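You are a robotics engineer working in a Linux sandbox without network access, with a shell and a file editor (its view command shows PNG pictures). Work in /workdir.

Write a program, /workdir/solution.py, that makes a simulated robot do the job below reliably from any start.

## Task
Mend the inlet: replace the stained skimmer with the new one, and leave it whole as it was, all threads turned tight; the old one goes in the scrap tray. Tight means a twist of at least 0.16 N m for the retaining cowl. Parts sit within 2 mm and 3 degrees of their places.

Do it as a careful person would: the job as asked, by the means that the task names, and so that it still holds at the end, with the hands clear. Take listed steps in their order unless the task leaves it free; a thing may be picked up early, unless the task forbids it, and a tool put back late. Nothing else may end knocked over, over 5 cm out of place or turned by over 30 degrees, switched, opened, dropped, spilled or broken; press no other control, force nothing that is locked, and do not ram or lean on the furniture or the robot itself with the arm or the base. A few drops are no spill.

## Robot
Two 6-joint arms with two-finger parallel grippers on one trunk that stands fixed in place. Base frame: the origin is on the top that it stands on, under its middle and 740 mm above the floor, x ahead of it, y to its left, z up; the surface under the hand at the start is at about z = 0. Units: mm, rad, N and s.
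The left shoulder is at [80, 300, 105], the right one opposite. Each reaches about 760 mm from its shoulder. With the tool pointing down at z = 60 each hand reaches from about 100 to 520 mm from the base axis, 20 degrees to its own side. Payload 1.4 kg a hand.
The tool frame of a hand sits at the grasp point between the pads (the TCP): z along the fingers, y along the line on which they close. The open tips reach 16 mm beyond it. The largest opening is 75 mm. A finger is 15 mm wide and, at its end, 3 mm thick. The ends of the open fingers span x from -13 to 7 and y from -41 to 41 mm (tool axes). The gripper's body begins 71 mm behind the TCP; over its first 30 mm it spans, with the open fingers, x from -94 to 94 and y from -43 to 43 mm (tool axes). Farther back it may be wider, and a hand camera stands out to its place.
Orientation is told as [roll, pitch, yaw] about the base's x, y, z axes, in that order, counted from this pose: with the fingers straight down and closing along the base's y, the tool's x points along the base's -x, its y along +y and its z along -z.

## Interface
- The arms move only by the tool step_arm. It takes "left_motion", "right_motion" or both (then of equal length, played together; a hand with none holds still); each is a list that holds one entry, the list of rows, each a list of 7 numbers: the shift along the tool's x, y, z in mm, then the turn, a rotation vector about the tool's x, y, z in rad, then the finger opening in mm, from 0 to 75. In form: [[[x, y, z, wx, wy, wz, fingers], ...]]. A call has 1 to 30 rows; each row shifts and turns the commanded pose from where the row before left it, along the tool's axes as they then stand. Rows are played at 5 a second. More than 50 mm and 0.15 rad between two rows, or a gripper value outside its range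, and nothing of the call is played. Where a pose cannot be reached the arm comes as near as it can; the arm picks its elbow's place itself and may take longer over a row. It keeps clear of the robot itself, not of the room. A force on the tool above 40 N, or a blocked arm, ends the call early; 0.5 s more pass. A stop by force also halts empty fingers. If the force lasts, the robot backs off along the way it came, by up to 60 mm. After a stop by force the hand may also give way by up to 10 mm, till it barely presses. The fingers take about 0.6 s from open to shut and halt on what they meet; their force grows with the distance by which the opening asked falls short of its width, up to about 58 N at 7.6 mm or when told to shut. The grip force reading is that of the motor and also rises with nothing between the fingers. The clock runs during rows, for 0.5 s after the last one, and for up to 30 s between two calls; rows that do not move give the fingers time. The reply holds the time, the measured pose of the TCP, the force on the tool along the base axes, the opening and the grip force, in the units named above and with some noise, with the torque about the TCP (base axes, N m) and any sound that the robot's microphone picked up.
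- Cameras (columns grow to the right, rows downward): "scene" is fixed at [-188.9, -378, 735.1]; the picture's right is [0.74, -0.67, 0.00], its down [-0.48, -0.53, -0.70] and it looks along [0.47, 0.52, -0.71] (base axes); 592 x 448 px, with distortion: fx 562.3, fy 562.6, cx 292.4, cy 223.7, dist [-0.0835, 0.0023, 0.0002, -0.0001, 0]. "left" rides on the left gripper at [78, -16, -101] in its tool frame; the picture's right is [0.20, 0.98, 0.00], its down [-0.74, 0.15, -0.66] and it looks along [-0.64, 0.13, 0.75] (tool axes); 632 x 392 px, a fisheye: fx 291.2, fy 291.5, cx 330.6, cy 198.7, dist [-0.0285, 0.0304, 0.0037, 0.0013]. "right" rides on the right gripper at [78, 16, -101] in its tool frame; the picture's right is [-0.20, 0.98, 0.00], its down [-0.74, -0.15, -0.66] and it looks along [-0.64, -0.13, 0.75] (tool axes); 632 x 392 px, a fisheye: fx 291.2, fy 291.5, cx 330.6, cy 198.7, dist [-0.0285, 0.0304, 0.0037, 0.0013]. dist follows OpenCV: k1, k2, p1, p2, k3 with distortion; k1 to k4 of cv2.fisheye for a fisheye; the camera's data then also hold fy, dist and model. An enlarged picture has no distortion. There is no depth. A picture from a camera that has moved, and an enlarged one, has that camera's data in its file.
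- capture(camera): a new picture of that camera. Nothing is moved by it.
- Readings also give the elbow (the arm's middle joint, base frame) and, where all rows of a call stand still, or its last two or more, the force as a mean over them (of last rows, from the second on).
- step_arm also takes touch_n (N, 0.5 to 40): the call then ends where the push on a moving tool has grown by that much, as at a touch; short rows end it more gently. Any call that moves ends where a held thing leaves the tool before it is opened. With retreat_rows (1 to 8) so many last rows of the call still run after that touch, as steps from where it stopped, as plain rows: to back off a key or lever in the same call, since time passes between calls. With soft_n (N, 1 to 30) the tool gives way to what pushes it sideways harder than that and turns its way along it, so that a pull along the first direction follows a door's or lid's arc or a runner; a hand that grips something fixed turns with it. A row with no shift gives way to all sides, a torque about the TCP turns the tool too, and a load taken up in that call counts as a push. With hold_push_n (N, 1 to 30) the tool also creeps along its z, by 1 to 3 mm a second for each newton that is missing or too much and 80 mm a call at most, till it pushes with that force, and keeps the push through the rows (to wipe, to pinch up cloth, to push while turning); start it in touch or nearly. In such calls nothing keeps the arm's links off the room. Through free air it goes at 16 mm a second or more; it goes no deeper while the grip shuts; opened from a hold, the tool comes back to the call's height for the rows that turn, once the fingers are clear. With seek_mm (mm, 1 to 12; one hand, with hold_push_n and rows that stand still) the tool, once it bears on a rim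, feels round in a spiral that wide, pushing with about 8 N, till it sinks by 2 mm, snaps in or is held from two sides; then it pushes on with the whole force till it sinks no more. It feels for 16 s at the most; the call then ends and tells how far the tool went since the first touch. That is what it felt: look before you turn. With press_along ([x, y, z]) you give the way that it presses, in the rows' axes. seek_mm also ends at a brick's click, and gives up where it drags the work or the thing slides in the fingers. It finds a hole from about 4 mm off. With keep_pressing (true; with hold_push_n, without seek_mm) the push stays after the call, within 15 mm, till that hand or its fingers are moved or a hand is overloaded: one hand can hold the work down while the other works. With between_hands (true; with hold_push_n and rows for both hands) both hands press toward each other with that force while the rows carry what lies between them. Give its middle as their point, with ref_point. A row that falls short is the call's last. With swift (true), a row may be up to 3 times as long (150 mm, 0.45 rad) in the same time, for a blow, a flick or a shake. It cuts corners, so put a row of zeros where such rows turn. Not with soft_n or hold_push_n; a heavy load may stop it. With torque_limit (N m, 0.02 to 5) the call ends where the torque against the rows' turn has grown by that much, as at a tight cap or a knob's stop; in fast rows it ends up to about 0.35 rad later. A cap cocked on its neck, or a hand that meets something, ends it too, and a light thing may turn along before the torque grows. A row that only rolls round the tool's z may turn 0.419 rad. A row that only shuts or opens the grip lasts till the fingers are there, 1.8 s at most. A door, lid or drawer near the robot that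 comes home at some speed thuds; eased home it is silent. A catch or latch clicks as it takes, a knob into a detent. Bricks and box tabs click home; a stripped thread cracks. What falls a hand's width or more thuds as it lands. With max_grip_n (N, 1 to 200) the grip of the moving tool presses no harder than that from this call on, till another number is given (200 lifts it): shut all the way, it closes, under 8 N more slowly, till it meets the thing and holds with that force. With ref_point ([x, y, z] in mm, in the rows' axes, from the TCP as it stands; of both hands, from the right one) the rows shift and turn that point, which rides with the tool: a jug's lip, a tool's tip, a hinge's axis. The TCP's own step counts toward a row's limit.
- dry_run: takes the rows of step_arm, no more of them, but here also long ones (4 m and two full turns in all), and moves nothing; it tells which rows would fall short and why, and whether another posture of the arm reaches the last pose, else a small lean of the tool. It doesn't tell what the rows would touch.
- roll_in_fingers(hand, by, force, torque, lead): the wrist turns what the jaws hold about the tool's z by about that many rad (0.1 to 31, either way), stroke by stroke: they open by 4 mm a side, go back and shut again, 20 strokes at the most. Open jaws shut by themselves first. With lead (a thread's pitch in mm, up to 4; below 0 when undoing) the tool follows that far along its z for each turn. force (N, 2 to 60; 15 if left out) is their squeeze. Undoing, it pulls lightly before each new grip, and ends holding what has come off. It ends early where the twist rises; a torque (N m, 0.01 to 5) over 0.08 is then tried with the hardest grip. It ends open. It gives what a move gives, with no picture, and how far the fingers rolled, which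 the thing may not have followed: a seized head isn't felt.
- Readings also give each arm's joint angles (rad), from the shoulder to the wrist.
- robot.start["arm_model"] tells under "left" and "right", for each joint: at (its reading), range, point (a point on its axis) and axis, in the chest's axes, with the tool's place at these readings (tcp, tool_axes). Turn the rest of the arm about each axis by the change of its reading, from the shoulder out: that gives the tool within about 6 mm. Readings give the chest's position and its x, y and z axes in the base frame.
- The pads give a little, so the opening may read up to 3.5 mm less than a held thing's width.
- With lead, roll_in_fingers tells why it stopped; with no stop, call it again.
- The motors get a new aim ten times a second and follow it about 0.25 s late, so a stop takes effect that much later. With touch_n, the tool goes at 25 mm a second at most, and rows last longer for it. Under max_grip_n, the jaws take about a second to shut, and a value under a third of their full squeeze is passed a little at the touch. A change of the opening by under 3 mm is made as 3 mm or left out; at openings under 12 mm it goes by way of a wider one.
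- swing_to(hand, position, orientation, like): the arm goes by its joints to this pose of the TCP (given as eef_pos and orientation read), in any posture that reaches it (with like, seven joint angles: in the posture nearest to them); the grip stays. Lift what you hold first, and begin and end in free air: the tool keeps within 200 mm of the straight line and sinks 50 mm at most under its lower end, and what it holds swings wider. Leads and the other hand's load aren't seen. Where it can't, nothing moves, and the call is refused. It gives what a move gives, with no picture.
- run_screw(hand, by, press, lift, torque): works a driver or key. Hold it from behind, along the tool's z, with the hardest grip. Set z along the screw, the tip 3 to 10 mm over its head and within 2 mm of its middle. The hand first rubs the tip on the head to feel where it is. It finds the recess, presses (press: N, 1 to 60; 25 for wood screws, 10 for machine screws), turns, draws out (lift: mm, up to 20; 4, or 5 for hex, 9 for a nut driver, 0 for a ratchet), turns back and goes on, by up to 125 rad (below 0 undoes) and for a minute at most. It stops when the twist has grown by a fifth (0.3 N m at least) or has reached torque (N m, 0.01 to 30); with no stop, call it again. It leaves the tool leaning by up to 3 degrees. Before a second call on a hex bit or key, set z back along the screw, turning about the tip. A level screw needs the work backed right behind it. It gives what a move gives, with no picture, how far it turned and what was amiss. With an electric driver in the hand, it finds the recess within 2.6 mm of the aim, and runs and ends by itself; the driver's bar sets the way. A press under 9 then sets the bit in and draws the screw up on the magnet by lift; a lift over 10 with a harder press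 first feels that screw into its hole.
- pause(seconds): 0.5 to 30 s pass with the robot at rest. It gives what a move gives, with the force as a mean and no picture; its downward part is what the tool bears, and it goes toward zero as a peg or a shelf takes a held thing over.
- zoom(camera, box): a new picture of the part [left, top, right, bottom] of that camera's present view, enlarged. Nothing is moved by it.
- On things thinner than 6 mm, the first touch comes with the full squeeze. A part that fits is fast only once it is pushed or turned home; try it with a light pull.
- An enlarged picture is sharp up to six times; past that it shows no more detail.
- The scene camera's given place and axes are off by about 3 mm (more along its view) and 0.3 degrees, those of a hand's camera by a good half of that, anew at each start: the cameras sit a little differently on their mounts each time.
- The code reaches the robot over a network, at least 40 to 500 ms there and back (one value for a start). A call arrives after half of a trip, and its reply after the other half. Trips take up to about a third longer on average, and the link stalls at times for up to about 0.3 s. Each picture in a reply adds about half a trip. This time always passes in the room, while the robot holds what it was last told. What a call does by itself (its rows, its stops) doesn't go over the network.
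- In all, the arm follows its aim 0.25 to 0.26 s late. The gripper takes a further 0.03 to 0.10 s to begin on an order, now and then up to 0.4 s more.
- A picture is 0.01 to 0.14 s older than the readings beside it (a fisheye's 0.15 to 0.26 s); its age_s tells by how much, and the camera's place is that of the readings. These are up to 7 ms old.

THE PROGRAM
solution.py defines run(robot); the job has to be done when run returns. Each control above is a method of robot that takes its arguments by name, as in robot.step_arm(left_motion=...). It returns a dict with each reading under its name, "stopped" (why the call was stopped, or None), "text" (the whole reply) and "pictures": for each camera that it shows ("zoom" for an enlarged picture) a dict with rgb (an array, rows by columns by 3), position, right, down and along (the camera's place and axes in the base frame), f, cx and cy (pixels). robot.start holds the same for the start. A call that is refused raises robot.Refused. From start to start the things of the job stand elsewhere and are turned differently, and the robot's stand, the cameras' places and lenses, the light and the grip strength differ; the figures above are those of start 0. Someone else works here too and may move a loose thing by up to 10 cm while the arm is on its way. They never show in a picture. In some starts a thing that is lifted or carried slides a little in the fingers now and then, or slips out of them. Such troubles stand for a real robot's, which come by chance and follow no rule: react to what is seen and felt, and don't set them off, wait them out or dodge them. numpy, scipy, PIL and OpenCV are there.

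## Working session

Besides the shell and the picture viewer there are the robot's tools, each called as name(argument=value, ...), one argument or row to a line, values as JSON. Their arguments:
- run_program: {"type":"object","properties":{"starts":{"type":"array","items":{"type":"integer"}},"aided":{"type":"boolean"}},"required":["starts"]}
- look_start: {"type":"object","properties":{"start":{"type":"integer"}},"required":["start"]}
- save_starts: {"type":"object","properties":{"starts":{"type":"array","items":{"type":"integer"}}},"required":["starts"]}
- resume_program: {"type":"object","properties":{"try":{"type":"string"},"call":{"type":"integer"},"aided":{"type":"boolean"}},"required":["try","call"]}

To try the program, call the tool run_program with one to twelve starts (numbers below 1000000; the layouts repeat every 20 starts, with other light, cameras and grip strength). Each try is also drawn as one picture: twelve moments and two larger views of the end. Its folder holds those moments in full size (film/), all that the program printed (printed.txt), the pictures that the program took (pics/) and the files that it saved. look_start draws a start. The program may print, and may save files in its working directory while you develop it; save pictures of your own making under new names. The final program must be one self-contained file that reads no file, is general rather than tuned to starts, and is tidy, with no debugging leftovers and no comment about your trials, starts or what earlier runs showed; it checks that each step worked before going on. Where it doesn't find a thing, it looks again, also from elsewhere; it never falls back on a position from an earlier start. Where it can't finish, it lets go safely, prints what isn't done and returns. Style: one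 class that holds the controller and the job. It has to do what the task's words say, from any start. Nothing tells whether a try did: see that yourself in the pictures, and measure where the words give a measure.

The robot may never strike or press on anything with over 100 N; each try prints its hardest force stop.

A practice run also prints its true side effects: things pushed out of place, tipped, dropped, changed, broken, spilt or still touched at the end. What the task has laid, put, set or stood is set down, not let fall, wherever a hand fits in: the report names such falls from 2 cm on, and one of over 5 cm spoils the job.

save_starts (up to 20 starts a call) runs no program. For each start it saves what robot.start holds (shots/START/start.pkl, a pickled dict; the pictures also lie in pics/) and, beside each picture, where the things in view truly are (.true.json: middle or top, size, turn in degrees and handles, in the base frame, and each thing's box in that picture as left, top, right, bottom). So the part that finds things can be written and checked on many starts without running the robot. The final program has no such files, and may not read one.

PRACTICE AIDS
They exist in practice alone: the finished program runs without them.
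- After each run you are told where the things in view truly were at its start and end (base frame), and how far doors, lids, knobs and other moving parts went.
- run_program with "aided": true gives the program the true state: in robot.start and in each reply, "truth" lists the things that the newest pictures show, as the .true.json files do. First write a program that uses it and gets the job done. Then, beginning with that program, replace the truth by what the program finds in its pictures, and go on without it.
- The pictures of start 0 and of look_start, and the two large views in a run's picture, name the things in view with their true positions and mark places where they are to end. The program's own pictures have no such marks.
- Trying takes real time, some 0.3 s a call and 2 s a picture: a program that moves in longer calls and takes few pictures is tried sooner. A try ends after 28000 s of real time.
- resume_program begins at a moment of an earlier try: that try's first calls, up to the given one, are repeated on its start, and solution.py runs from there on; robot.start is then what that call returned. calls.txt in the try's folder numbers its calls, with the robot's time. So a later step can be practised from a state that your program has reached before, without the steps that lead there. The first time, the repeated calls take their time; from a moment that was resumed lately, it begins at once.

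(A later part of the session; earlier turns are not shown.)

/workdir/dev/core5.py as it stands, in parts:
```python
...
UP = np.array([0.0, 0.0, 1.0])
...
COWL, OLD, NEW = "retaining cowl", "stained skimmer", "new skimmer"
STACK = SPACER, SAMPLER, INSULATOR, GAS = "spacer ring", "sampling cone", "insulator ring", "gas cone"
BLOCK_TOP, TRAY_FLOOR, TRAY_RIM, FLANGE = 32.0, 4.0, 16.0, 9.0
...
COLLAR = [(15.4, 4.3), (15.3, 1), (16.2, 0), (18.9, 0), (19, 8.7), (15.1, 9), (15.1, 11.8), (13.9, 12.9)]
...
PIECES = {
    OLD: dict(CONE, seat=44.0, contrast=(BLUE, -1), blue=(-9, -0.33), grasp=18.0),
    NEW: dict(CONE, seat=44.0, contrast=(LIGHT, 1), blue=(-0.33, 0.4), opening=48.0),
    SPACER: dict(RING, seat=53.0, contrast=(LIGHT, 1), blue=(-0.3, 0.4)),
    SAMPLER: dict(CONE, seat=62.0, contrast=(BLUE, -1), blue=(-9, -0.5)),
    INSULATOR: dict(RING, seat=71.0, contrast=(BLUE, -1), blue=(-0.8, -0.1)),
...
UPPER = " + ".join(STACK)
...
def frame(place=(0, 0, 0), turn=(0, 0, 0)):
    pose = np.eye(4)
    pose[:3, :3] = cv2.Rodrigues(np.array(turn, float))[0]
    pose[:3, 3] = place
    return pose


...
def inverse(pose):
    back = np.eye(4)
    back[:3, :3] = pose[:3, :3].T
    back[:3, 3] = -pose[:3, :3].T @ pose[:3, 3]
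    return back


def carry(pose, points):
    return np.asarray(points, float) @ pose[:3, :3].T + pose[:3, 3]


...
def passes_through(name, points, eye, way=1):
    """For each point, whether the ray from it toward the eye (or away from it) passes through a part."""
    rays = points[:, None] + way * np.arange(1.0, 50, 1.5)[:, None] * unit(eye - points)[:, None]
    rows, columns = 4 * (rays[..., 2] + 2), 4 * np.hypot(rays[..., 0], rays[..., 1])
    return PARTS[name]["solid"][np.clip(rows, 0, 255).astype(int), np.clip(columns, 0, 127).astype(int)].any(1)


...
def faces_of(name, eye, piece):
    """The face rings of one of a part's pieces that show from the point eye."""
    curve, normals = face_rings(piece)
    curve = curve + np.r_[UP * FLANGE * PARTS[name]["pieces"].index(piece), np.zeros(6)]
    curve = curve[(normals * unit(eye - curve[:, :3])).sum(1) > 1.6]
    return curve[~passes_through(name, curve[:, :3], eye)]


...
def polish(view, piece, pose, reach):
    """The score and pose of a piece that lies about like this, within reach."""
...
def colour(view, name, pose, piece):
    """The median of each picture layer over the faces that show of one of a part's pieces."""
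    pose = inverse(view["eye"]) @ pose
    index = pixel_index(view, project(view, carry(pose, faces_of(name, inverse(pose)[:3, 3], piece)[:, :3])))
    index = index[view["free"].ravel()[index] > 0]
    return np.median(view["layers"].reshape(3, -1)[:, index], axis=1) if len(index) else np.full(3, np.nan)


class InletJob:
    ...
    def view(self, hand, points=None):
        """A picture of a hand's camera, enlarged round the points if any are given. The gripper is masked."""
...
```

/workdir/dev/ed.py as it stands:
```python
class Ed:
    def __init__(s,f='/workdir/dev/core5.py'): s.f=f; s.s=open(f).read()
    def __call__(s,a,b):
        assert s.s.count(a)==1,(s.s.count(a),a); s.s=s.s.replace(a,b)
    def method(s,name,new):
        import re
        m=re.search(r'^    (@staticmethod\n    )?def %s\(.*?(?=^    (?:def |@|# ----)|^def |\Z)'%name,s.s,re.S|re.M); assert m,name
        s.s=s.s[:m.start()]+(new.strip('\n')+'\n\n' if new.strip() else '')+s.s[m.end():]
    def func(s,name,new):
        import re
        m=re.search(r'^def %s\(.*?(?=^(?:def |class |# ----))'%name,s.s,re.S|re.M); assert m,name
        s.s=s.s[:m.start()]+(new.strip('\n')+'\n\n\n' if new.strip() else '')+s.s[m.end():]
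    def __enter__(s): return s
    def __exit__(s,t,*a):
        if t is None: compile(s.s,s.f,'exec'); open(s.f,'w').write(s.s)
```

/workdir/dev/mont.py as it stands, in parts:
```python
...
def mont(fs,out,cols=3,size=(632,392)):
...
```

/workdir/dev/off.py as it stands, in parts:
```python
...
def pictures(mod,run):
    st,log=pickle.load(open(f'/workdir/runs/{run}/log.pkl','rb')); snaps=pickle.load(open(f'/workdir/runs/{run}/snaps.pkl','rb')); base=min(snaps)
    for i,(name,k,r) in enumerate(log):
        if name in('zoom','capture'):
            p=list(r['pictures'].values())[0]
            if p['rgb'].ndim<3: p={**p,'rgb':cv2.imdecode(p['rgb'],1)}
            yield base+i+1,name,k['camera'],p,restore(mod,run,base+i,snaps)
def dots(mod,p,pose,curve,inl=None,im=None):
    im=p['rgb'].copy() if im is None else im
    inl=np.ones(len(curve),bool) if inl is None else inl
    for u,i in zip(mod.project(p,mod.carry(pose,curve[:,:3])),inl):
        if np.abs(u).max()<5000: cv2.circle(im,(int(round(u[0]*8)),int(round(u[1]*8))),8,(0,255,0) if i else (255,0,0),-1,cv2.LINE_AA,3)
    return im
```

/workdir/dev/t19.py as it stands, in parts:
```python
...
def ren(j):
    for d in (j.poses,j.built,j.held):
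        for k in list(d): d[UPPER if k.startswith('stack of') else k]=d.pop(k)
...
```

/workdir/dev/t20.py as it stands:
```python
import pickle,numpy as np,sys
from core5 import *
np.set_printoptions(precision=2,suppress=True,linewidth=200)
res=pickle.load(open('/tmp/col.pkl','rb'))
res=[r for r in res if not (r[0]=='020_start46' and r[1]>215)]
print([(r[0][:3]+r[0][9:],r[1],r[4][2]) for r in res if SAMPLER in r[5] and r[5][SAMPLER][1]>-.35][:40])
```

View /workdir/pics/m.png

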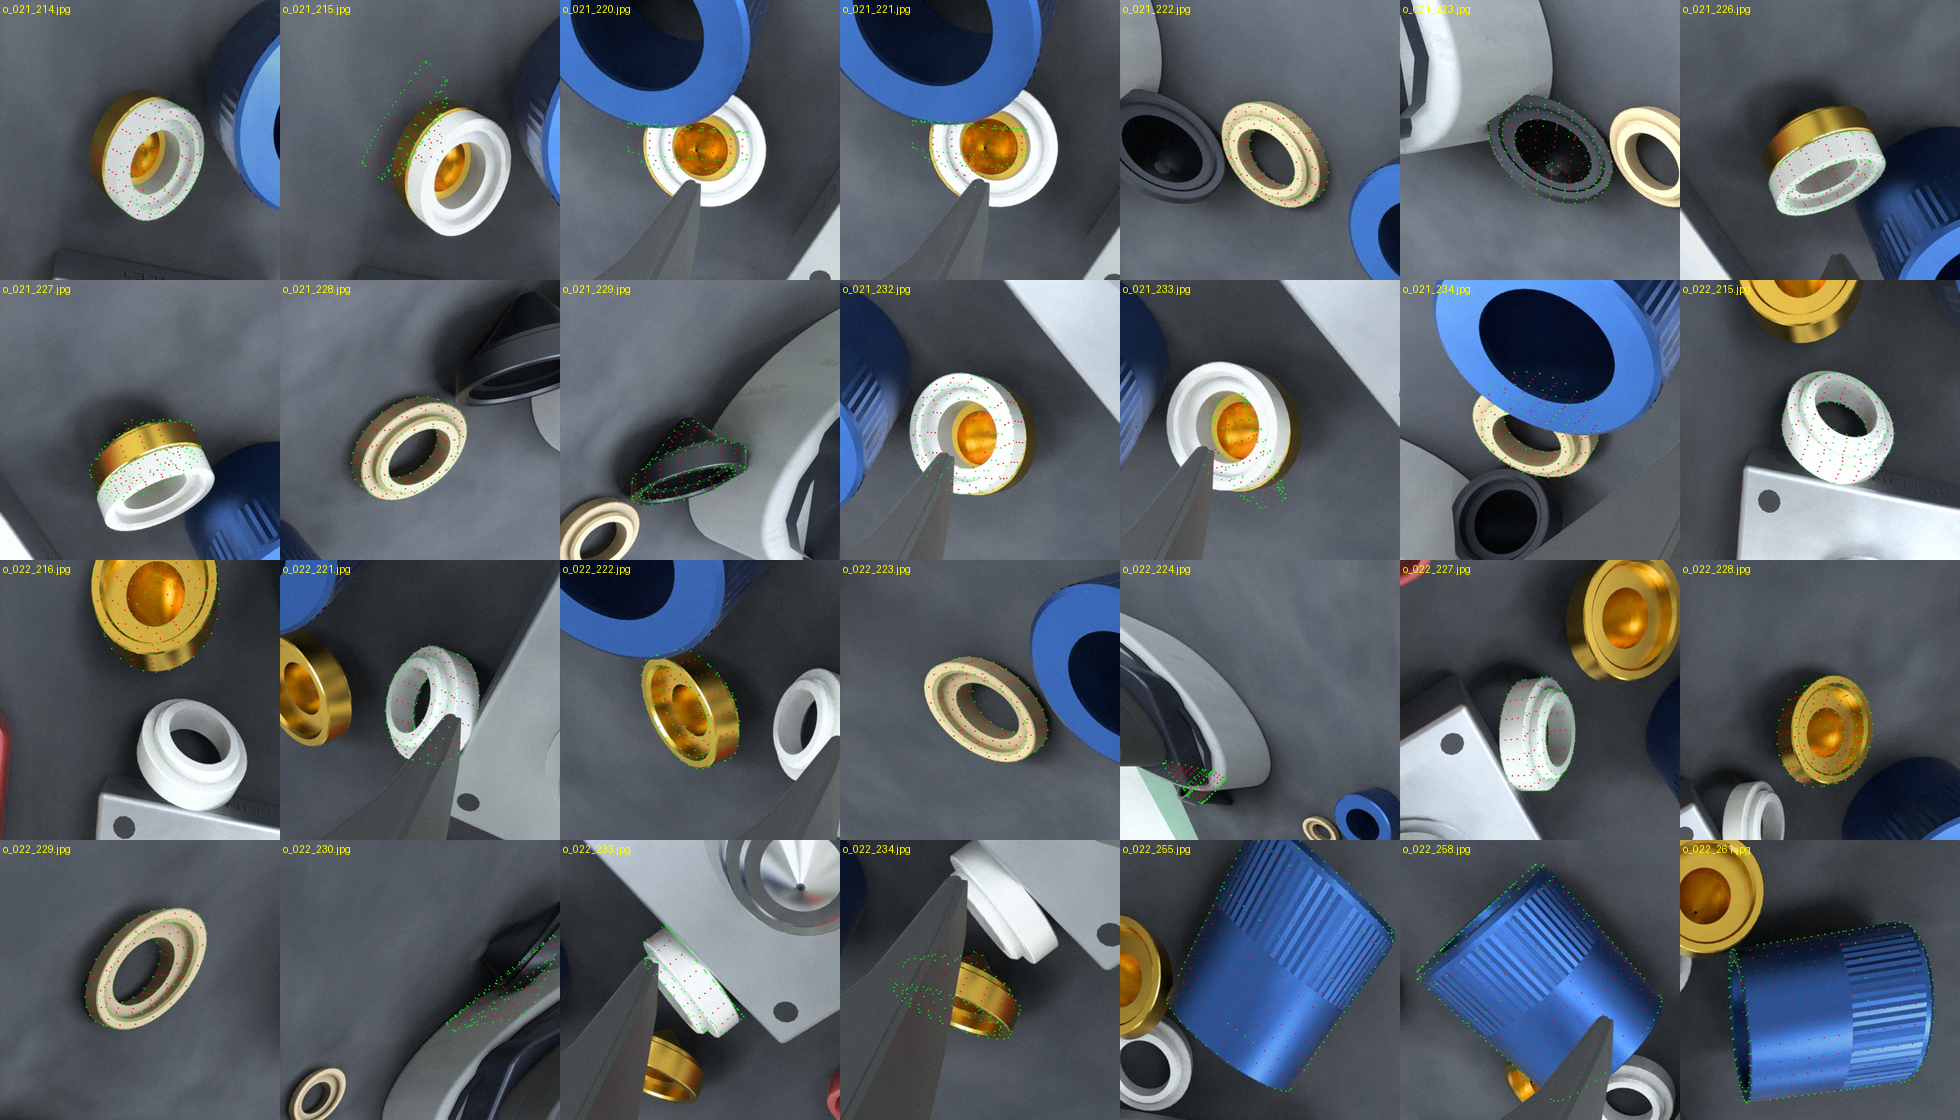

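```bash
cd /workdir/dev; cat > t21.py <<'EOF'
from t19 import *; import mont
fs=[]
for n,kind,cam,p,j in pictures(M,'020_start40'):
    if n in (198,201):
        ren(j); j.call=lambda name,**k:{'pictures':{'zoom':p,cam:p}}; v=j.view(cam); pose=frame([145,-71.2,.4])
        im=None
        for pc in STACK:
            c=faces_of(UPPER,carry(inverse(pose),v['eye'][:3,3]),pc); im=dots(M,v,inverse(v['eye'])@pose,c,im=im); print(pc,len(c),colour(v,UPPER,pose,pc))
        cv2.imwrite('/tmp/a%d.png'%n,im[...,::-1]); fs.append('/tmp/a%d.png'%n)
mont.mont(fs,'/workdir/pics/m.png',2,(500,500))
EOF
python3 t21.py
```

```text
spacer ring 11 [ 5.01  0.05 -0.04]
sampling cone 31 [ 4.16  0.13 -0.07]
insulator ring 24 [ 4.16  0.1  -0.06]
gas cone 79 [ 4.09  0.15 -0.07]
spacer ring 13 [ 5.29  0.04 -0.04]
sampling cone 21 [ 3.87 -0.54  0.11]
insulator ring 31 [ 4.62  0.09 -0.05]
gas cone 76 [ 3.97  0.15 -0.08]
```

View /workdir/pics/m.png

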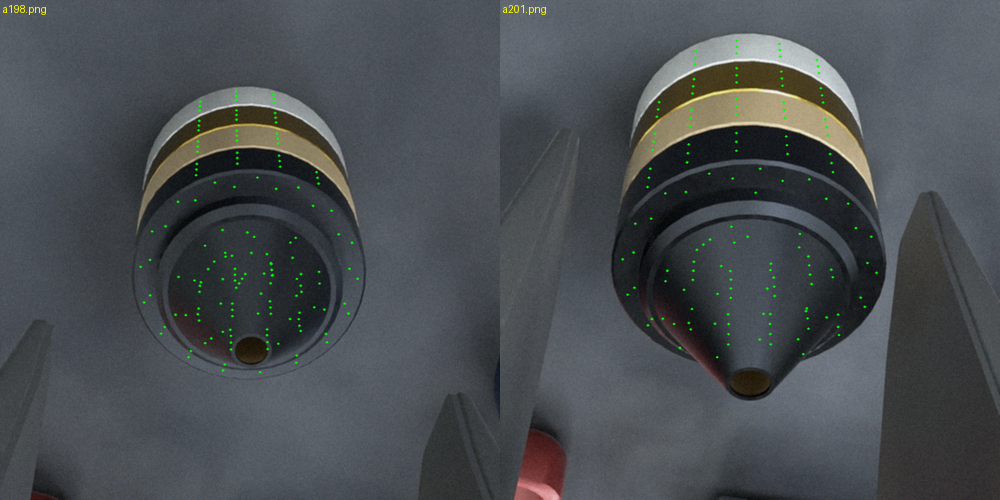

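```bash
cd /workdir/dev; cat > p4.py <<'EOF'
from ed import Ed
with Ed() as rep:
    rep('[(0, 20), (8.8, 13), (8.8, 4.3),','[(0, 17), (8.8, 8), (8.8, 4.3),')
    rep('[(1.5, 28), (12, 13), (12, 4.3), *COLLAR, (2.4, 28.5)]','[(0, 24), (12, 8), (12, 4.3), *COLLAR, (2.4, 28.5), (0, 28.5)]')
    rep('''    curve = curve[~passes_through(piece, curve[:, :3], eye)]
    if PIECES''','''    curve = curve[~passes_through(piece, curve[:, :3], eye)]
    across = np.rint(curve[:, :3] @ np.linalg.svd([eye])[2][1:].T / 2)
    curve = curve[np.unique(across @ [1, 1000], return_index=True)[1]]
    if PIECES''')
    rep('''    rough = []
''','''    rough, flip = [], frame(UP * (PIECES[piece]["tiers"][0][1] if piece == COWL else FLANGE), [np.pi, 0, 0])
''')
    rep('''            rough.append(pose)
    return sorted((polish(view, piece, pose, 1.8) for pose in rough), key''','''            rough.append(pose)
    return sorted((polish(view, piece, pose, 1.8) for pose in rough + [pose @ flip for pose in rough[:2]]), key''')
EOF
python3 p4.py; OMP_NUM_THREADS=1 python3 t19.py 2>&1 | tail -5; cat >> t20.py <<'EOF'
for pc in PIECES:
    a=np.array([r[5][pc] for r in res if pc in r[5]]); print(pc,len(a),'nan',np.isnan(a[:,0]).sum(),*[np.nanpercentile(a[:,k],[0,1,50,99,100]) for k in range(3)])
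for lab,f in (('held low',lambda r:r[3] and r[4][2]<15),('held high',lambda r:r[3] and r[4][2]>15),('standing',lambda r:not r[3])):
    a=np.array([np.ravel(r[6]) for r in res if r[6] and f(r)]); print(lab,len(a)); print(np.percentile(a,[0,1,10,50,90,99,100],axis=0).T[[1,3]])
print('share',np.percentile([r[7] for r in res if r[2]==UPPER],[0,1,10,50]))
EOF
python3 t20.py; OMP_NUM_THREADS=1 python3 t17.py 021_start40 022_start40
```

```text
[]
stained skimmer 90 nan 0 [3.58 3.79 4.13 4.37 4.4 ] [-0.73 -0.73 -0.63 -0.53 -0.52] [0.18 0.19 0.24 0.29 0.3 ]
new skimmer 242 nan 0 [3.87 4.07 4.42 5.49 5.56] [-0.19 -0.18  0.    0.12  0.13] [-0.08 -0.07 -0.02  0.09  0.1 ]
spacer ring 327 nan 0 [4.91 4.96 5.3  5.59 5.6 ] [-0.22 -0.2  -0.01  0.08  0.09] [-0.06 -0.06 -0.01  0.1   0.11]
sampling cone 327 nan 0 [3.61 3.68 4.03 4.72 4.84] [-0.98 -0.96 -0.76 -0.47 -0.4 ] [0.08 0.11 0.17 0.28 0.3 ]
insulator ring 327 nan 0 [4.41 4.44 4.85 5.22 5.24] [-0.59 -0.56 -0.38 -0.26 -0.25] [0.06 0.06 0.11 0.23 0.24]
gas cone 327 nan 0 [3.33 3.44 3.85 4.33 4.42] [-0.11 -0.11  0.1   0.2   0.2 ] [-0.1  -0.09 -0.05  0.08  0.08]
retaining cowl 231 nan 0 [3.95 4.02 4.51 4.8  4.97] [0.51 0.52 0.74 0.93 0.98] [-0.44 -0.43 -0.31 -0.18 -0.18]
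held low 57
[[ 0.79  0.8   0.83  0.85  0.88  0.89  0.89]
 [-0.27 -0.26 -0.24 -0.14  0.05  0.06  0.06]]
held high 156
[[ 0.37  0.44  0.68  0.86  0.92  0.95  0.96]
 [-0.52 -0.48 -0.37  0.01  0.42  0.5   0.51]]
standing 114
[[ 0.33  0.36  0.66  0.79  0.83  0.85  0.89]
 [-0.07 -0.07 -0.05 -0.03  0.29  0.47  0.48]]
share [0.33 0.36 0.81 0.88]
021 214 spac 146 GOOD 0.55 t146 col 5.4  0.02 | BAD 0.47 t 36 col 5.4  0.02  10.3s
021 215 samp 146 GOOD ----------------------- | BAD 0.29 t109 col 5.5  0.02 <<< 12.3s
021 220 spac 146 GOOD ----------------------- | BAD 0.48 t 28 col 5.6  0.01 <<< 11.0s
021 221 samp 146 GOOD ----------------------- | BAD 0.33 t 60 col 4.5 -0.93 <<< 12.1s
021 222 insu   0 GOOD 0.58 t  1 col 5.2 -0.28 | BAD 0.33 t179 col 4.9 -0.26  10.9s
021 223 gas  128 GOOD 0.46 t130 col 4.6  0.17 | BAD 0.32 t150 col 4.4  0.17  10.8s
021 226 spac 146 GOOD 0.60 t145 col 5.4  0.02 | BAD 0.42 t 40 col 5.4  0.02  10.2s
021 227 samp 146 GOOD ----------------------- | BAD 0.29 t110 col 5.5  0.01 <<< 12.0s
021 228 insu   0 GOOD 0.65 t  0 col 5.3 -0.17 | BAD 0.32 t178 col 4.5 -0.23  10.9s
021 229 gas  128 GOOD 0.53 t128 col 3.7  0.14 | BAD 0.42 t 52 col 4.5  0.13  10.3s
021 232 spac 146 GOOD 0.42 t149 col 5.6  0.01 | BAD 0.40 t 34 col 5.5  0.02  10.5s
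021 233 samp 146 GOOD ----------------------- | BAD 0.32 t109 col 5.6  0.02 <<< 9.7s
021 234 insu   0 GOOD 0.28 t  3 col 5.2 -0.17 | BAD 0.30 t 48 col 4.8  0.12 <<< 10.4s
022 215 spac  57 GOOD ----------------------- | BAD 0.33 t 81 col 5.5  0.02 <<< 8.8s
022 216 samp 146 GOOD 0.44 t148 col 4.3 -1.00 | BAD 0.31 t 73 col 4.3 -1.06  10.2s
022 221 spac  57 GOOD ----------------------- | BAD 0.28 t 81 col 4.7  0.07 <<< 8.8s
022 222 samp 146 GOOD 0.47 t148 col 3.8 -1.09 | BAD 0.37 t105 col 4.6  0.10  8.3s
022 223 insu 180 GOOD 0.67 t179 col 4.8 -0.30 | BAD 0.38 t  1 col 5.1 -0.29  10.8s
022 224 gas  128 GOOD 0.28 t134 col 4.0  0.14 | BAD 0.37 t 65 col 4.4  0.14 <<< 9.6s
022 227 spac  57 GOOD 0.53 t 57 col 5.4  0.03 | BAD 0.43 t 84 col 5.4  0.04  9.8s
022 228 samp 146 GOOD 0.62 t148 col 4.0 -0.95 | BAD 0.34 t 32 col 4.0 -0.98  10.3s
022 229 insu 180 GOOD 0.65 t179 col 5.1 -0.22 | BAD 0.33 t  2 col 5.1 -0.21  7.8s
022 230 gas  128 GOOD 0.27 t121 col 3.8  0.14 | BAD 0.26 t139 col 3.8  0.13  7.5s
022 233 spac  57 GOOD 0.43 t 58 col 5.5  0.03 | BAD 0.42 t117 col 5.5  0.03  7.0s
022 234 samp 146 GOOD 0.26 t145 col 3.6 -1.05 | BAD 0.29 t 38 col 4.2 -1.03 <<< 5.7s
022 255 reta  90 GOOD 0.49 t 95 col 5.1  0.96 | BAD 0.42 t 99 col 5.1  0.96  6.6s
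022 258 reta  90 GOOD 0.54 t 93 col 5.0  0.95 | BAD 0.42 t 99 col 5.2  0.96  9.5s
022 261 reta  90 GOOD 0.70 t 90 col 5.1  0.92 | BAD 0.49 t 78 col 5.1  0.92  9.2s
```

```bash
cd /workdir/dev; ls; wc -l core4.py core5.py; sed -n 1,420p core5.py
```

```text
base0.py
build.py
cal1.py
cal2.py
cal3.py
cal4.py
cal5.py
cal_004_start0.pkl
cal_004_start0b.pkl
cal_004_start4.pkl
cal_004_start4b.pkl
core1.py
core2.py
core3.py
core3_b018.py
core4.py
core5.py
devtail.py
e1.py
e2.py
e3.py
e4.py
e5.py
e6.py
e7.py
e8.py
e_drop.py
ed.py
fing.py
fits.py
full.py
geo1.py
geo2.py
geo3.py
geo4.py
kin.py
last.sh
lay.py
mont.py
off.py
p1.py
p2.py
p3.py
p4.py
scan.py
seg.sh
slides.py
t1.py
t10.py
t11.py
t12.py
t13.py
t14.py
t15.py
t16.py
t17.py
t18.py
t19.py
t2.py
t20.py
t21.py
t3.py
t4.py
t5.py
t6.py
t7.py
t8.py
t9.py
txt.py
vis0.py
  1214 core4.py
  1348 core5.py
  2562 total
"""Replaces the stained skimmer of an ion inlet.

The hand on the side of the spares unscrews the cowl and sets it and the parts above the skimmer aside,
the other hand takes the stained skimmer to the scrap tray, and the first builds the inlet up again.
Things are found by laying models of their edges on the pictures. Each arm learns its joint errors from
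views of the inlet block. Lengths are in mm, and a part's pose is that of the middle of its foot.
"""
from contextlib import suppress
from functools import cache

import cv2
import numpy as np
from scipy.ndimage import map_coordinates
from scipy.optimize import least_squares
from scipy.spatial.transform import Rotation

UP = np.array([0.0, 0.0, 1.0])
DOWN = np.diag([-1.0, 1.0, -1.0])
SIDE = {"left": 1, "right": -1}
JOINTS = [0, 1, 3, 4, 5, 6]
WRIST = 3
# Likely size of an arm's errors: joint offsets, sag per N m, shift and turn of the camera, shift of the shoulder.
ARM_SPREAD = np.r_[np.radians([1.5, 1.5, 1.5, 2.5, 2.5, 2.5, 0.15, 0.3, 0.6]), [0.3] * 3, np.radians([0.25] * 3), 6, 6]
# Where the left hand views the block from to learn them, as offset and yaw; the right hand mirrors this.
STATIONS = [(-30, 140, 125, -1.35), (-115, 30, 100, -0.25), (-100, -50, 110, 0.4), (0, 0, 135, 0.75), (0, 0, 130, -2.3)]

# A finger in tool axes, y counted from its pad: the outline that the camera sees, and points that enclose it.
FINGER_OUTLINE = np.array([[6.1, 7.1, -10.7], [6.1, 2.6, 14.8], [5.4, 1.1, 16.0],
                           [4.2, 0.2, 16.0], [-5.8, -0.2, 14.8], [-31.0, 0.6, -13.9]])
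FINGER = np.array([[x, y, 16 - 87 * share] for share in (0, 0.06, 0.12, 0.2, 0.3, 0.45, 0.6, 0.8, 1)
                   for x in (7, -6.5 - 79 * share) for y in (0, 3 + 29 * share ** 1.5)])
GRIPPER_BODY = np.array([[x, y, -71] for x in np.linspace(-94, 100, 9) for y in (-43, 0, 43)], float)
TIPS = 16.0

BLOCK, SPARES, SCRAP = "inlet block", "spares tray", "scrap tray"
COWL, OLD, NEW = "retaining cowl", "stained skimmer", "new skimmer"
STACK = SPACER, SAMPLER, INSULATOR, GAS = "spacer ring", "sampling cone", "insulator ring", "gas cone"
BLOCK_TOP, TRAY_FLOOR, TRAY_RIM, FLANGE = 32.0, 4.0, 16.0, 9.0
BOSS_TIERS = [(27, 36), (22, 44), (15, 48)]
THREAD_PITCH, THREAD_LENGTH = 1.5, 4.5
TURNING_GRIP = 30.0
LIGHT, BLUE, RED = range(3)
NEAR, ALL, FAR = 1, 0, -1

# Round edges of an upright piece: radius, height, the side that shows, picture layer, sign of the step inward (0: either).
RING_EDGES = [(18.8, 8.7, ALL, LIGHT, 0), (15.1, 9, NEAR, LIGHT, 0), (15.1, 11.6, NEAR, LIGHT, 0),
              (13.85, 12.8, ALL, LIGHT, 0), (10.05, 12.9, ALL, LIGHT, 0)]
GAS_EDGES = [(19, 7.9, NEAR, LIGHT, 1), (19, 8.5, FAR, LIGHT, 0), (15.1, 11.25, NEAR, LIGHT, 1),
             (13.85, 12.55, NEAR, LIGHT, -1), (2.4, 28.5, ALL, BLUE, -1)]
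COWL_EDGES = [(26.75, 55.6, NEAR, LIGHT, 0), (26.1, 56.4, FAR, BLUE, 1), (25.2, 57, NEAR, LIGHT, 0), (15.7, 57, ALL, LIGHT, 0)]
JOINT_EDGES = {SAMPLER: [(18.9, 0, NEAR, BLUE, -1)], INSULATOR: [(19, -0.1, NEAR, BLUE, 1)],
               GAS: [(18.9, 0.1, NEAR, BLUE, 1), (19, -0.1, NEAR, LIGHT, -1)]}
# Shapes: the section as (radius, height) corners, the edges above the foot, and (radius, top) of enclosing cylinders.
COLLAR = [(15.4, 4.3), (15.3, 1), (16.2, 0), (18.9, 0), (19, 8.7), (15.1, 9), (15.1, 11.8), (13.9, 12.9)]
RING = dict(section=[(10.9, 4.3), *COLLAR, (10.9, 12.9)], edges=RING_EDGES, tiers=[(19, 13)])
CONE = dict(section=[(0, 17), (8.8, 8), (8.8, 4.3), *COLLAR, (10, 12.9), (0, 22.5)], edges=[*RING_EDGES, (0.8, 21.9, ALL, LIGHT, -1)], tiers=[(19, 13), (8, 22)])
NOZZLE = dict(section=[(0, 24), (12, 8), (12, 4.3), *COLLAR, (2.4, 28.5), (0, 28.5)], edges=GAS_EDGES, tiers=[(19, 13), (10, 29)])
CUP = dict(section=[(15.7, 50), (23, 50), (23, 0), (27, 0), (27, 55.4), (25.2, 57), (15.7, 57)], edges=COWL_EDGES, tiers=[(27, 57)])
# Seat is the height of a piece's foot on the block. Its colour stands out in a picture layer with a sign, and lies in a range of blue.
PIECES = {
    OLD: dict(CONE, seat=44.0, contrast=(BLUE, -1), blue=(-9, -0.33), grasp=18.0),
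    NEW: dict(CONE, seat=44.0, contrast=(LIGHT, 1), blue=(-0.33, 0.4), opening=48.0),
    SPACER: dict(RING, seat=53.0, contrast=(LIGHT, 1), blue=(-0.3, 0.4)),
    SAMPLER: dict(CONE, seat=62.0, contrast=(BLUE, -1), blue=(-9, -0.5)),
    INSULATOR: dict(RING, seat=71.0, contrast=(BLUE, -1), blue=(-0.8, -0.1)),
    GAS: dict(NOZZLE, seat=80.0, contrast=(LIGHT, -1), blue=(-0.3, 0.4)),
    COWL: dict(CUP, seat=36.0, contrast=(BLUE, 1), blue=(0.3, 9), grasp=22.0, opening=70.0),
}


def stacked(pieces):
    """Describes pieces that stand on one another and are handled as one part.

    Grasp is the height of the TCP over its foot, and opening that of the fingers that go round it.
    """
    lowest, top, rise = PIECES[pieces[0]], PIECES[pieces[-1]], FLANGE * (len(pieces) - 1)
    edges = [(27, 0, NEAR, BLUE, 1) if pieces == (COWL,) else (19, 0, NEAR, LIGHT, 0)]
    for number, piece in enumerate(pieces):
        own = (JOINT_EDGES[piece] if number else []) + (top["edges"] if piece == pieces[-1] else [])
        edges += [(radius, height + FLANGE * number, *mark) for radius, height, *mark in own]
    solid = np.zeros((256, 128), np.uint8)
    for number, piece in enumerate(pieces):
        cv2.fillPoly(solid, [np.rint(4 * (np.array(PIECES[piece]["section"]) + [0, 2 + FLANGE * number])).astype(np.int32)], 1)
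    return dict({"grasp": 17.5, "opening": 54.0}, **dict(lowest, pieces=pieces, edges=edges, solid=cv2.erode(solid, np.ones((5, 5))) > 0,
                                                       tiers=[(radius, height + rise) for radius, height in top["tiers"]]))


RUNS = [STACK[first:last] for first in range(4) for last in range(4, first, -1)]
PARTS = {" + ".join(pieces): stacked(pieces) for pieces in [(OLD,), (NEW,), *RUNS, (COWL,)]}
UPPER = " + ".join(STACK)


# ---- poses

def frame(place=(0, 0, 0), turn=(0, 0, 0)):
    pose = np.eye(4)
    pose[:3, :3] = cv2.Rodrigues(np.array(turn, float))[0]
    pose[:3, 3] = place
    return pose


def upright(place, yaw):
    pose = frame(place, UP * yaw)
    pose[:3, :3] = pose[:3, :3] @ DOWN
    return pose


def inverse(pose):
    back = np.eye(4)
    back[:3, :3] = pose[:3, :3].T
    back[:3, 3] = -pose[:3, :3].T @ pose[:3, 3]
    return back


def carry(pose, points):
    return np.asarray(points, float) @ pose[:3, :3].T + pose[:3, 3]


def gap(start, end):
    """Shift and turn, in the common frame, that lead from one pose to another."""
    return np.r_[end[:3, 3] - start[:3, 3], Rotation.from_matrix(end[:3, :3] @ start[:3, :3].T).as_rotvec()]


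def moved(pose, shift, turn=(0, 0, 0)):
    out = frame(pose[:3, 3] + shift, turn)
    out[:3, :3] = out[:3, :3] @ pose[:3, :3]
    return out


def heading(pose):
    return np.arctan2(-pose[0, 1], pose[1, 1])


def tilt(pose):
    return np.arccos(min(1.0, abs(pose[2, 2])))


def lean(pose):
    """The least turn that takes the upright to a pose's z axis."""
    return unit(np.cross(UP, pose[:3, 2])) * tilt(pose)


def wrap(angle, period=2 * np.pi):
    return (angle + period / 2) % period - period / 2


def unit(vectors):
    return vectors / np.maximum(np.linalg.norm(vectors, axis=-1, keepdims=True), 1e-9)


def steps(reach, step):
    count = int(round(reach / step))
    return np.arange(-count, count + 1) * step


def grid(*axes):
    return np.stack(np.meshgrid(*axes), -1).reshape(-1, len(axes))


# ---- edge models: rows of point, tangent, picture layer, sign of the step to the tangent's left, weight

def ring(radius, height, count, centre=(0, 0), mark=(LIGHT, 1, 1)):
    a = np.linspace(0, 2 * np.pi, count, endpoint=False)
    return np.c_[centre[0] + radius * np.cos(a), centre[1] + radius * np.sin(a), np.full(count, float(height)),
                 -np.sin(a), np.cos(a), np.zeros(count), np.tile(mark, (count, 1))]


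def line(start, end, count, margin, mark):
    start, end = np.array(start, float), np.array(end, float)
    share = np.linspace(margin, 1 - margin, count)[:, None]
    return np.c_[start + share * (end - start), np.tile([*unit(end - start), *mark], (count, 1))]


def rectangle(half, height, count, mark):
    corners = np.c_[np.array([[1, 1], [-1, 1], [-1, -1], [1, -1]]) * half, [height] * 4]
    return np.vstack([line(a, b, count, 0.08, mark) for a, b in zip(corners, np.roll(corners, -1, 0))])


def edges_of(name, eye):
    """The edges of a thing that show from the point eye, both in the thing's own frame."""
    if name == BLOCK:
        holes = [ring(3.8, BLOCK_TOP, 14, centre, (LIGHT, -1, 1)) for centre in grid([-40, 40], [-40, 40])]
        return np.vstack(holes + [rectangle([50, 50], BLOCK_TOP - 1.3, 18, (LIGHT, 1, 0.15))])
    if name in (SPARES, SCRAP):
        mark = (LIGHT if name == SPARES else RED, 1, 0.3)
        foot, floor, rim = (rectangle([65 - inset, 55 - inset], height, 16, mark) for inset, height in ((1, 1), (4, 5), (0.5, 15.5)))
        near = np.cross(foot[:, 3:6], eye - foot[:, :3])[:, 2:] < 0
        return np.where(near, foot, rim) if name == SCRAP else np.vstack([rim, np.where(near, foot, floor)[::2]])
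    pieces = []
    for radius, height, side, layer, sign in PARTS[name]["edges"]:
        curve = ring(radius, height, int(np.clip(2.5 * radius, 24, 48)), mark=(layer, sign, 1))
        facing = (unit(curve[:, :2]) * unit(eye[:2] - curve[:, :2])).sum(1)
        pieces.append(curve[side * facing >= 0.2 * abs(side)])
    return np.vstack(pieces)


def middle(name):
    return UP * PARTS[name]["tiers"][0][1] / 2


def passes_through(name, points, eye, way=1):
    """For each point, whether the ray from it toward the eye (or away from it) passes through a part."""
    rays = points[:, None] + way * np.arange(1.0, 50, 1.5)[:, None] * unit(eye - points)[:, None]
    rows, columns = 4 * (rays[..., 2] + 2), 4 * np.hypot(rays[..., 0], rays[..., 1])
    return PARTS[name]["solid"][np.clip(rows, 0, 255).astype(int), np.clip(columns, 0, 127).astype(int)].any(1)


@cache
def face_rings(piece):
    """Rings along the middles of a piece's faces, and their normals. Their weight below zero says that no edge is there."""
    rings, normals, section = [], [], np.array(PIECES[piece]["section"], float)
    for start, end in zip(section, np.roll(section, -1, 0)):
        length, (sideways, upward) = np.linalg.norm(end - start), unit(end - start)[::-1] * [1, -1]
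        for radius, height in np.linspace(start, end, int(length ** 0.6) + 2)[1:-1] if length > 2.5 else []:
            rings.append(ring(radius, height, int(radius), mark=(LIGHT, 0, -1)))
            normals.append((unit(rings[-1][:, :3] * [1, 1, 0]) * sideways + UP * upward) * min(length, 6))
    return np.vstack(rings), np.vstack(normals)


def faces_of(name, eye, piece):
    """The face rings of one of a part's pieces that show from the point eye."""
    curve, normals = face_rings(piece)
    curve = curve + np.r_[UP * FLANGE * PARTS[name]["pieces"].index(piece), np.zeros(6)]
    curve = curve[(normals * unit(eye - curve[:, :3])).sum(1) > 1.6]
    return curve[~passes_through(name, curve[:, :3], eye)]


@cache
def corner_rings(piece):
    knurl = [line(point, point + 18 * UP, 2, 0.1, (LIGHT, 0, 1)) for point in ring(27, 35, 24)[:, :3] if piece == COWL]
    return np.vstack(knurl + [ring(radius, height, int(1.5 * radius), mark=(LIGHT, 0, 1)) for radius, height in PIECES[piece]["section"]])


def looks_of(piece, eye):
    """The edges and faces of a piece that show from the point eye, on whichever side that is."""
    section, curves = PIECES[piece]["section"], [corner_rings(piece)]
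    for (radius, height), (next_radius, next_height) in zip(section, section[1:]):
        if next_height > height + 5:
            cosine = (radius + (next_radius - radius) * (eye[2] - height) / (next_height - height)) / (np.hypot(*eye[:2]) + 1e-9)
            for side in (1, -1) if abs(cosine) < 1 else ():
                flank = frame(turn=UP * (np.arctan2(eye[1], eye[0]) + side * np.arccos(cosine)))
                ends = carry(flank, [[radius, 0, height], [next_radius, 0, next_height]])
                curves.append(line(*ends, int((next_height - height) / 3), 0.15, (LIGHT, 0, 1)))
    curve = np.vstack(curves)
    curve = curve[~passes_through(piece, curve[:, :3], eye)]
    across = np.rint(curve[:, :3] @ np.linalg.svd([eye])[2][1:].T / 2)
    curve = curve[np.unique(across @ [1, 1000], return_index=True)[1]]
    if PIECES[piece]["contrast"][0] == BLUE:
        rim = ~passes_through(piece, curve[:, :3], eye, -1) & (np.hypot(curve[:, 0], curve[:, 1]) > 0.6 * PIECES[piece]["tiers"][0][0])
        inward = np.sign((np.cross(eye - curve[:, :3], curve[:, 3:6]) * (middle(piece) - curve[:, :3])).sum(1))
        curve[rim, 6], curve[rim, 7] = BLUE, inward[rim] * PIECES[piece]["contrast"][1]
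    return np.vstack([curve, faces_of(piece, eye, piece)])


def behind_cylinder(eye, points, foot, radius, height):
    levels = foot[2] + np.linspace(0, height, 12)[:, None]
    share = (levels - points[:, 2]) / (eye[2] - points[:, 2])
    crossing = points[:, :2] + share[..., None] * (eye[:2] - points[:, :2])
    return ((share > 0) & (np.linalg.norm(crossing - foot[:2], axis=-1) < radius)).any(0)


# ---- pictures

def camera_pose(picture):
    pose = frame(picture["position"])
    pose[:3, :3] = Rotation.from_matrix(np.array([picture[k] for k in ("right", "down", "along")]).T).as_matrix()
    return pose


def project(picture, points):
    """Pixels of points given in the camera's frame."""
    x, y, z = np.moveaxis(points, -1, 0)
    k = picture.get("dist")
    if picture.get("model") == "fisheye":
        off = np.hypot(x, y) + 1e-9
        angle = np.arctan2(off, z)
        square = angle * angle
        scale = angle * (1 + square * (k[0] + square * (k[1] + square * (k[2] + square * k[3])))) / off
    else:
        scale = 1 / np.maximum(z, 1.0)
        if k is not None:
            square = np.minimum((x * x + y * y) * scale * scale, 1.5)
            scale = scale * (1 + square * (k[0] + square * k[1]))
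    return np.stack([picture["cx"] + picture["f"] * x * scale, picture["cy"] + picture.get("fy", picture["f"]) * y * scale], -1)


def as_view(picture, eye):
    """A picture with its camera's pose, its layers and a mask of the pixels that may be used."""
    red, green, blue = np.log(np.moveaxis(picture["rgb"], -1, 0).astype(np.float32) + 15)
    rows, columns = np.indices(blue.shape)[:, 3:-3, 3:-3]
    lit = np.hypot(columns - picture["cx"], rows - picture["cy"]) < (1.1 * picture["f"] if picture.get("model") == "fisheye" else np.inf)
    return dict(picture, eye=eye, layers=np.stack([blue, blue - red, red - green]), free=np.pad(lit.astype(np.uint8), 3))


def blurred(view, blur):
    return np.stack([cv2.GaussianBlur(layer, (0, 0), blur) for layer in view["layers"]])


def pixel_index(view, pixels):
    height, width = view["free"].shape
    pixels = np.clip(np.rint(pixels), 0, [width - 1, height - 1]).astype(int)
    return pixels[..., 1] * width + pixels[..., 0]


def outline(view, pose, curve):
    """Pixels of a curve and the normals that point to its left as the camera sees it."""
    pose = inverse(view["eye"]) @ pose
    pixels = project(view, carry(pose, curve[:, :3]))
    along = unit(project(view, carry(pose, curve[:, :3] + 0.2 * curve[:, 3:6])) - pixels)
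    return pixels, np.c_[along[:, 1], -along[:, 0]]


def pixels_per_mm(view, pose):
    return view["f"] / np.linalg.norm(pose[:3, 3] + 20 * UP - view["eye"][:3, 3])


def sight_axes(view, place):
    """Two directions across the line of sight to a place, and the one along it."""
    along = unit(place - view["eye"][:3, 3])
    across = unit(np.cross(along, view["eye"][:3, 1]))
    return np.array([across, np.cross(along, across), along])


def sweep(view, model, poses, shifts, grain):
    """For each pose the shift that lays the model best on edges, as (score, pose), the best first."""
    blur = max(0.8, 0.6 * grain * pixels_per_mm(view, poses[len(poses) // 2]))
    free = cv2.erode(view["free"], np.ones((2 * int(1.5 * blur) + 1,) * 2, np.uint8))
    down, right = (slope.reshape(-1) for slope in np.gradient(blurred(view, blur), axis=(1, 2)) * (free * blur / 0.07))
    back, rated = inverse(view["eye"]), []
    for pose in poses:
        curve = model(pose)
        normals = outline(view, pose, curve)[1]
        points = carry(back @ pose, curve[:, :3])[None] + (shifts @ back[:3, :3].T)[:, None]
        index = pixel_index(view, project(view, points)) + curve[:, 6].astype(int) * free.size
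        slope = right[index] * normals[:, 0] + down[index] * normals[:, 1]
        edge = curve[:, 8] > 0
        weights = np.where(edge, 1 / edge.sum(), -1 / max(1, (~edge).sum()))
        score = np.tanh(np.where(curve[:, 7] == 0, np.abs(slope), slope * curve[:, 7])) @ weights
        rated.append((score.max(), moved(pose, shifts[score.argmax()])))
    return sorted(rated, key=lambda item: -item[0])


def find_edges(layers, curve, pixels, normals, reach):
    """For each point of a curve the steepest fitting edge along its normal, and whether there is one."""
    offsets = steps(reach, 0.5)
    at = pixels[:, None] + offsets[:, None] * normals[:, None]
    profile = map_coordinates(layers, [curve[:, 6:7] + 0 * offsets, at[..., 1], at[..., 0]], order=1, mode="nearest")
    slope = 2 * np.gradient(profile, axis=1)
    slope = np.where(curve[:, 7:8] == 0, np.abs(slope), slope * curve[:, 7:8])
    best, peak = slope.argmax(1), slope.max(1)
    weight = np.clip(slope - 0.5 * peak[:, None], 0, None) * (np.abs(offsets - offsets[best, None]) < 2.1)
    offset = (weight * offsets).sum(1) / (weight.sum(1) + 1e-9)
    return pixels + offset[:, None] * normals, (peak > 0.03) & (best > 0) & (best < len(offsets) - 1)


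def fit_edges(view, curve, pose, spread, reaches):
    """Fits a curve's pose to edges. Gives the pose, which of the points in view lie on edges, and the covariance."""
    curve = curve[view["free"].ravel()[pixel_index(view, outline(view, pose, curve)[0])] > 0]
    if len(curve) < 20:
        return pose, np.zeros(1), None
    layers, back, x = blurred(view, 0.9), inverse(view["eye"]), np.zeros(6)

    def posed(v):
        return pose @ frame(v[:3] * spread[:3], v[3:] * spread[3:])

    def misses(v):
        return ((project(view, carry(back @ posed(v), curve[:, :3])) - edges) * normals).sum(1)

    for number, reach in enumerate(reaches, 1):
        pixels, normals = outline(view, posed(x), curve)
        edges, good = find_edges(layers, curve, pixels, normals, max(reach, 3.0))
        weight = good * (curve[:, 8] if number == len(reaches) else 1.0) / max(0.6, reach / 5)
        fit = least_squares(lambda v: np.r_[misses(v) * weight, v], x, loss="soft_l1", max_nfev=20)
        x = fit.x
    on_edge = good & (np.abs(misses(x)) * np.sqrt(curve[:, 8]) < 1.5)
    return posed(x), on_edge, np.linalg.pinv(fit.jac.T @ fit.jac) * np.outer(spread, spread)


def spot(view, model, guess, reach, grain, spread, swing=0.0, axis=UP):
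    """Fits a model that lies within reach of a guess, and may be turned by swing about one of its axes."""
    size = np.linalg.norm(model(guess)[:, :3], axis=1).mean()
    axes = sight_axes(view, guess[:3, 3] + 20 * UP)

    def best_near(pose, span, step, turn, depths):
        poses = [pose @ frame(turn=np.multiply(axis, angle)) for angle in steps(turn, 1.5 * step / size)]
        return sweep(view, model, poses, grid(steps(span, step), steps(span, step), depths) @ axes, step)[0]

    rough = [guess] + [best_near(guess, reach, grain, swing, [share * spread[2]])[1] for share in (-2, 0, 2)]
    fine = [best_near(pose, 1.4 * grain, max(0.33, grain / 3), min(swing, 1.5 * grain / size), steps(1.5, 0.5) * spread[2]) for pose in rough]
    pose = max(fine, key=lambda item: item[0])[1]
    reaches = np.array([1.2, 0.6, 0.3, 0.0]) * grain * pixels_per_mm(view, pose)
    return fit_edges(view, model(pose), pose, np.array(spread, float), reaches)


def sweep_turned(view, piece, pose, turns, shifts, grain):
    """Sweeps a piece that is turned about its middle, shifting it across and along the line of sight."""
    centre = frame(middle(piece))
    poses = [pose @ centre @ frame(turn=turn) @ inverse(centre) for turn in turns]
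    shifts = shifts @ sight_axes(view, carry(pose, middle(piece)))
    return sweep(view, lambda at: looks_of(piece, carry(inverse(at), view["eye"][:3, 3])), poses, shifts, grain)


def polish(view, piece, pose, reach):
    """The score and pose of a piece that lies about like this, within reach."""
    for swing, span, depth, grain in ((0.14, reach, 0, 0.9), (0.05, 0.9, 6, 0.45), (0.025, 0.3, 3, 0.45)):
        turns = grid(steps(swing, min(swing, 0.07)), steps(swing, min(swing, 0.07)), [0])
        step = min(grain, span / 2)
        score, pose = sweep_turned(view, piece, pose, turns, grid(steps(span, step), steps(span, step), steps(depth, 1.5)), grain)[0]
    return score, pose


def tumbled(view, piece, centre, reach):
    """Scores and poses, the best first, of a piece that lies in any way with its middle within reach of a place."""
    number = np.arange(400) + 0.5
    turns = np.arccos(1 - number / 200)[:, None] * np.c_[np.cos(2.4 * number), np.sin(2.4 * number), 0 * number]
    rough, flip = [], frame(UP * (PIECES[piece]["tiers"][0][1] if piece == COWL else FLANGE), [np.pi, 0, 0])
    for _, pose in sweep_turned(view, piece, frame(centre - middle(piece)), turns, grid(steps(reach, 1.2), steps(reach, 1.2), [0]), 1.1):
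        if len(rough) < 8 and all(pose[:3, 2] @ other[:3, 2] < 0.96 for other in rough):
            rough.append(pose)
    return sorted((polish(view, piece, pose, 1.8) for pose in rough + [pose @ flip for pose in rough[:2]]), key=lambda item: -item[0])
```

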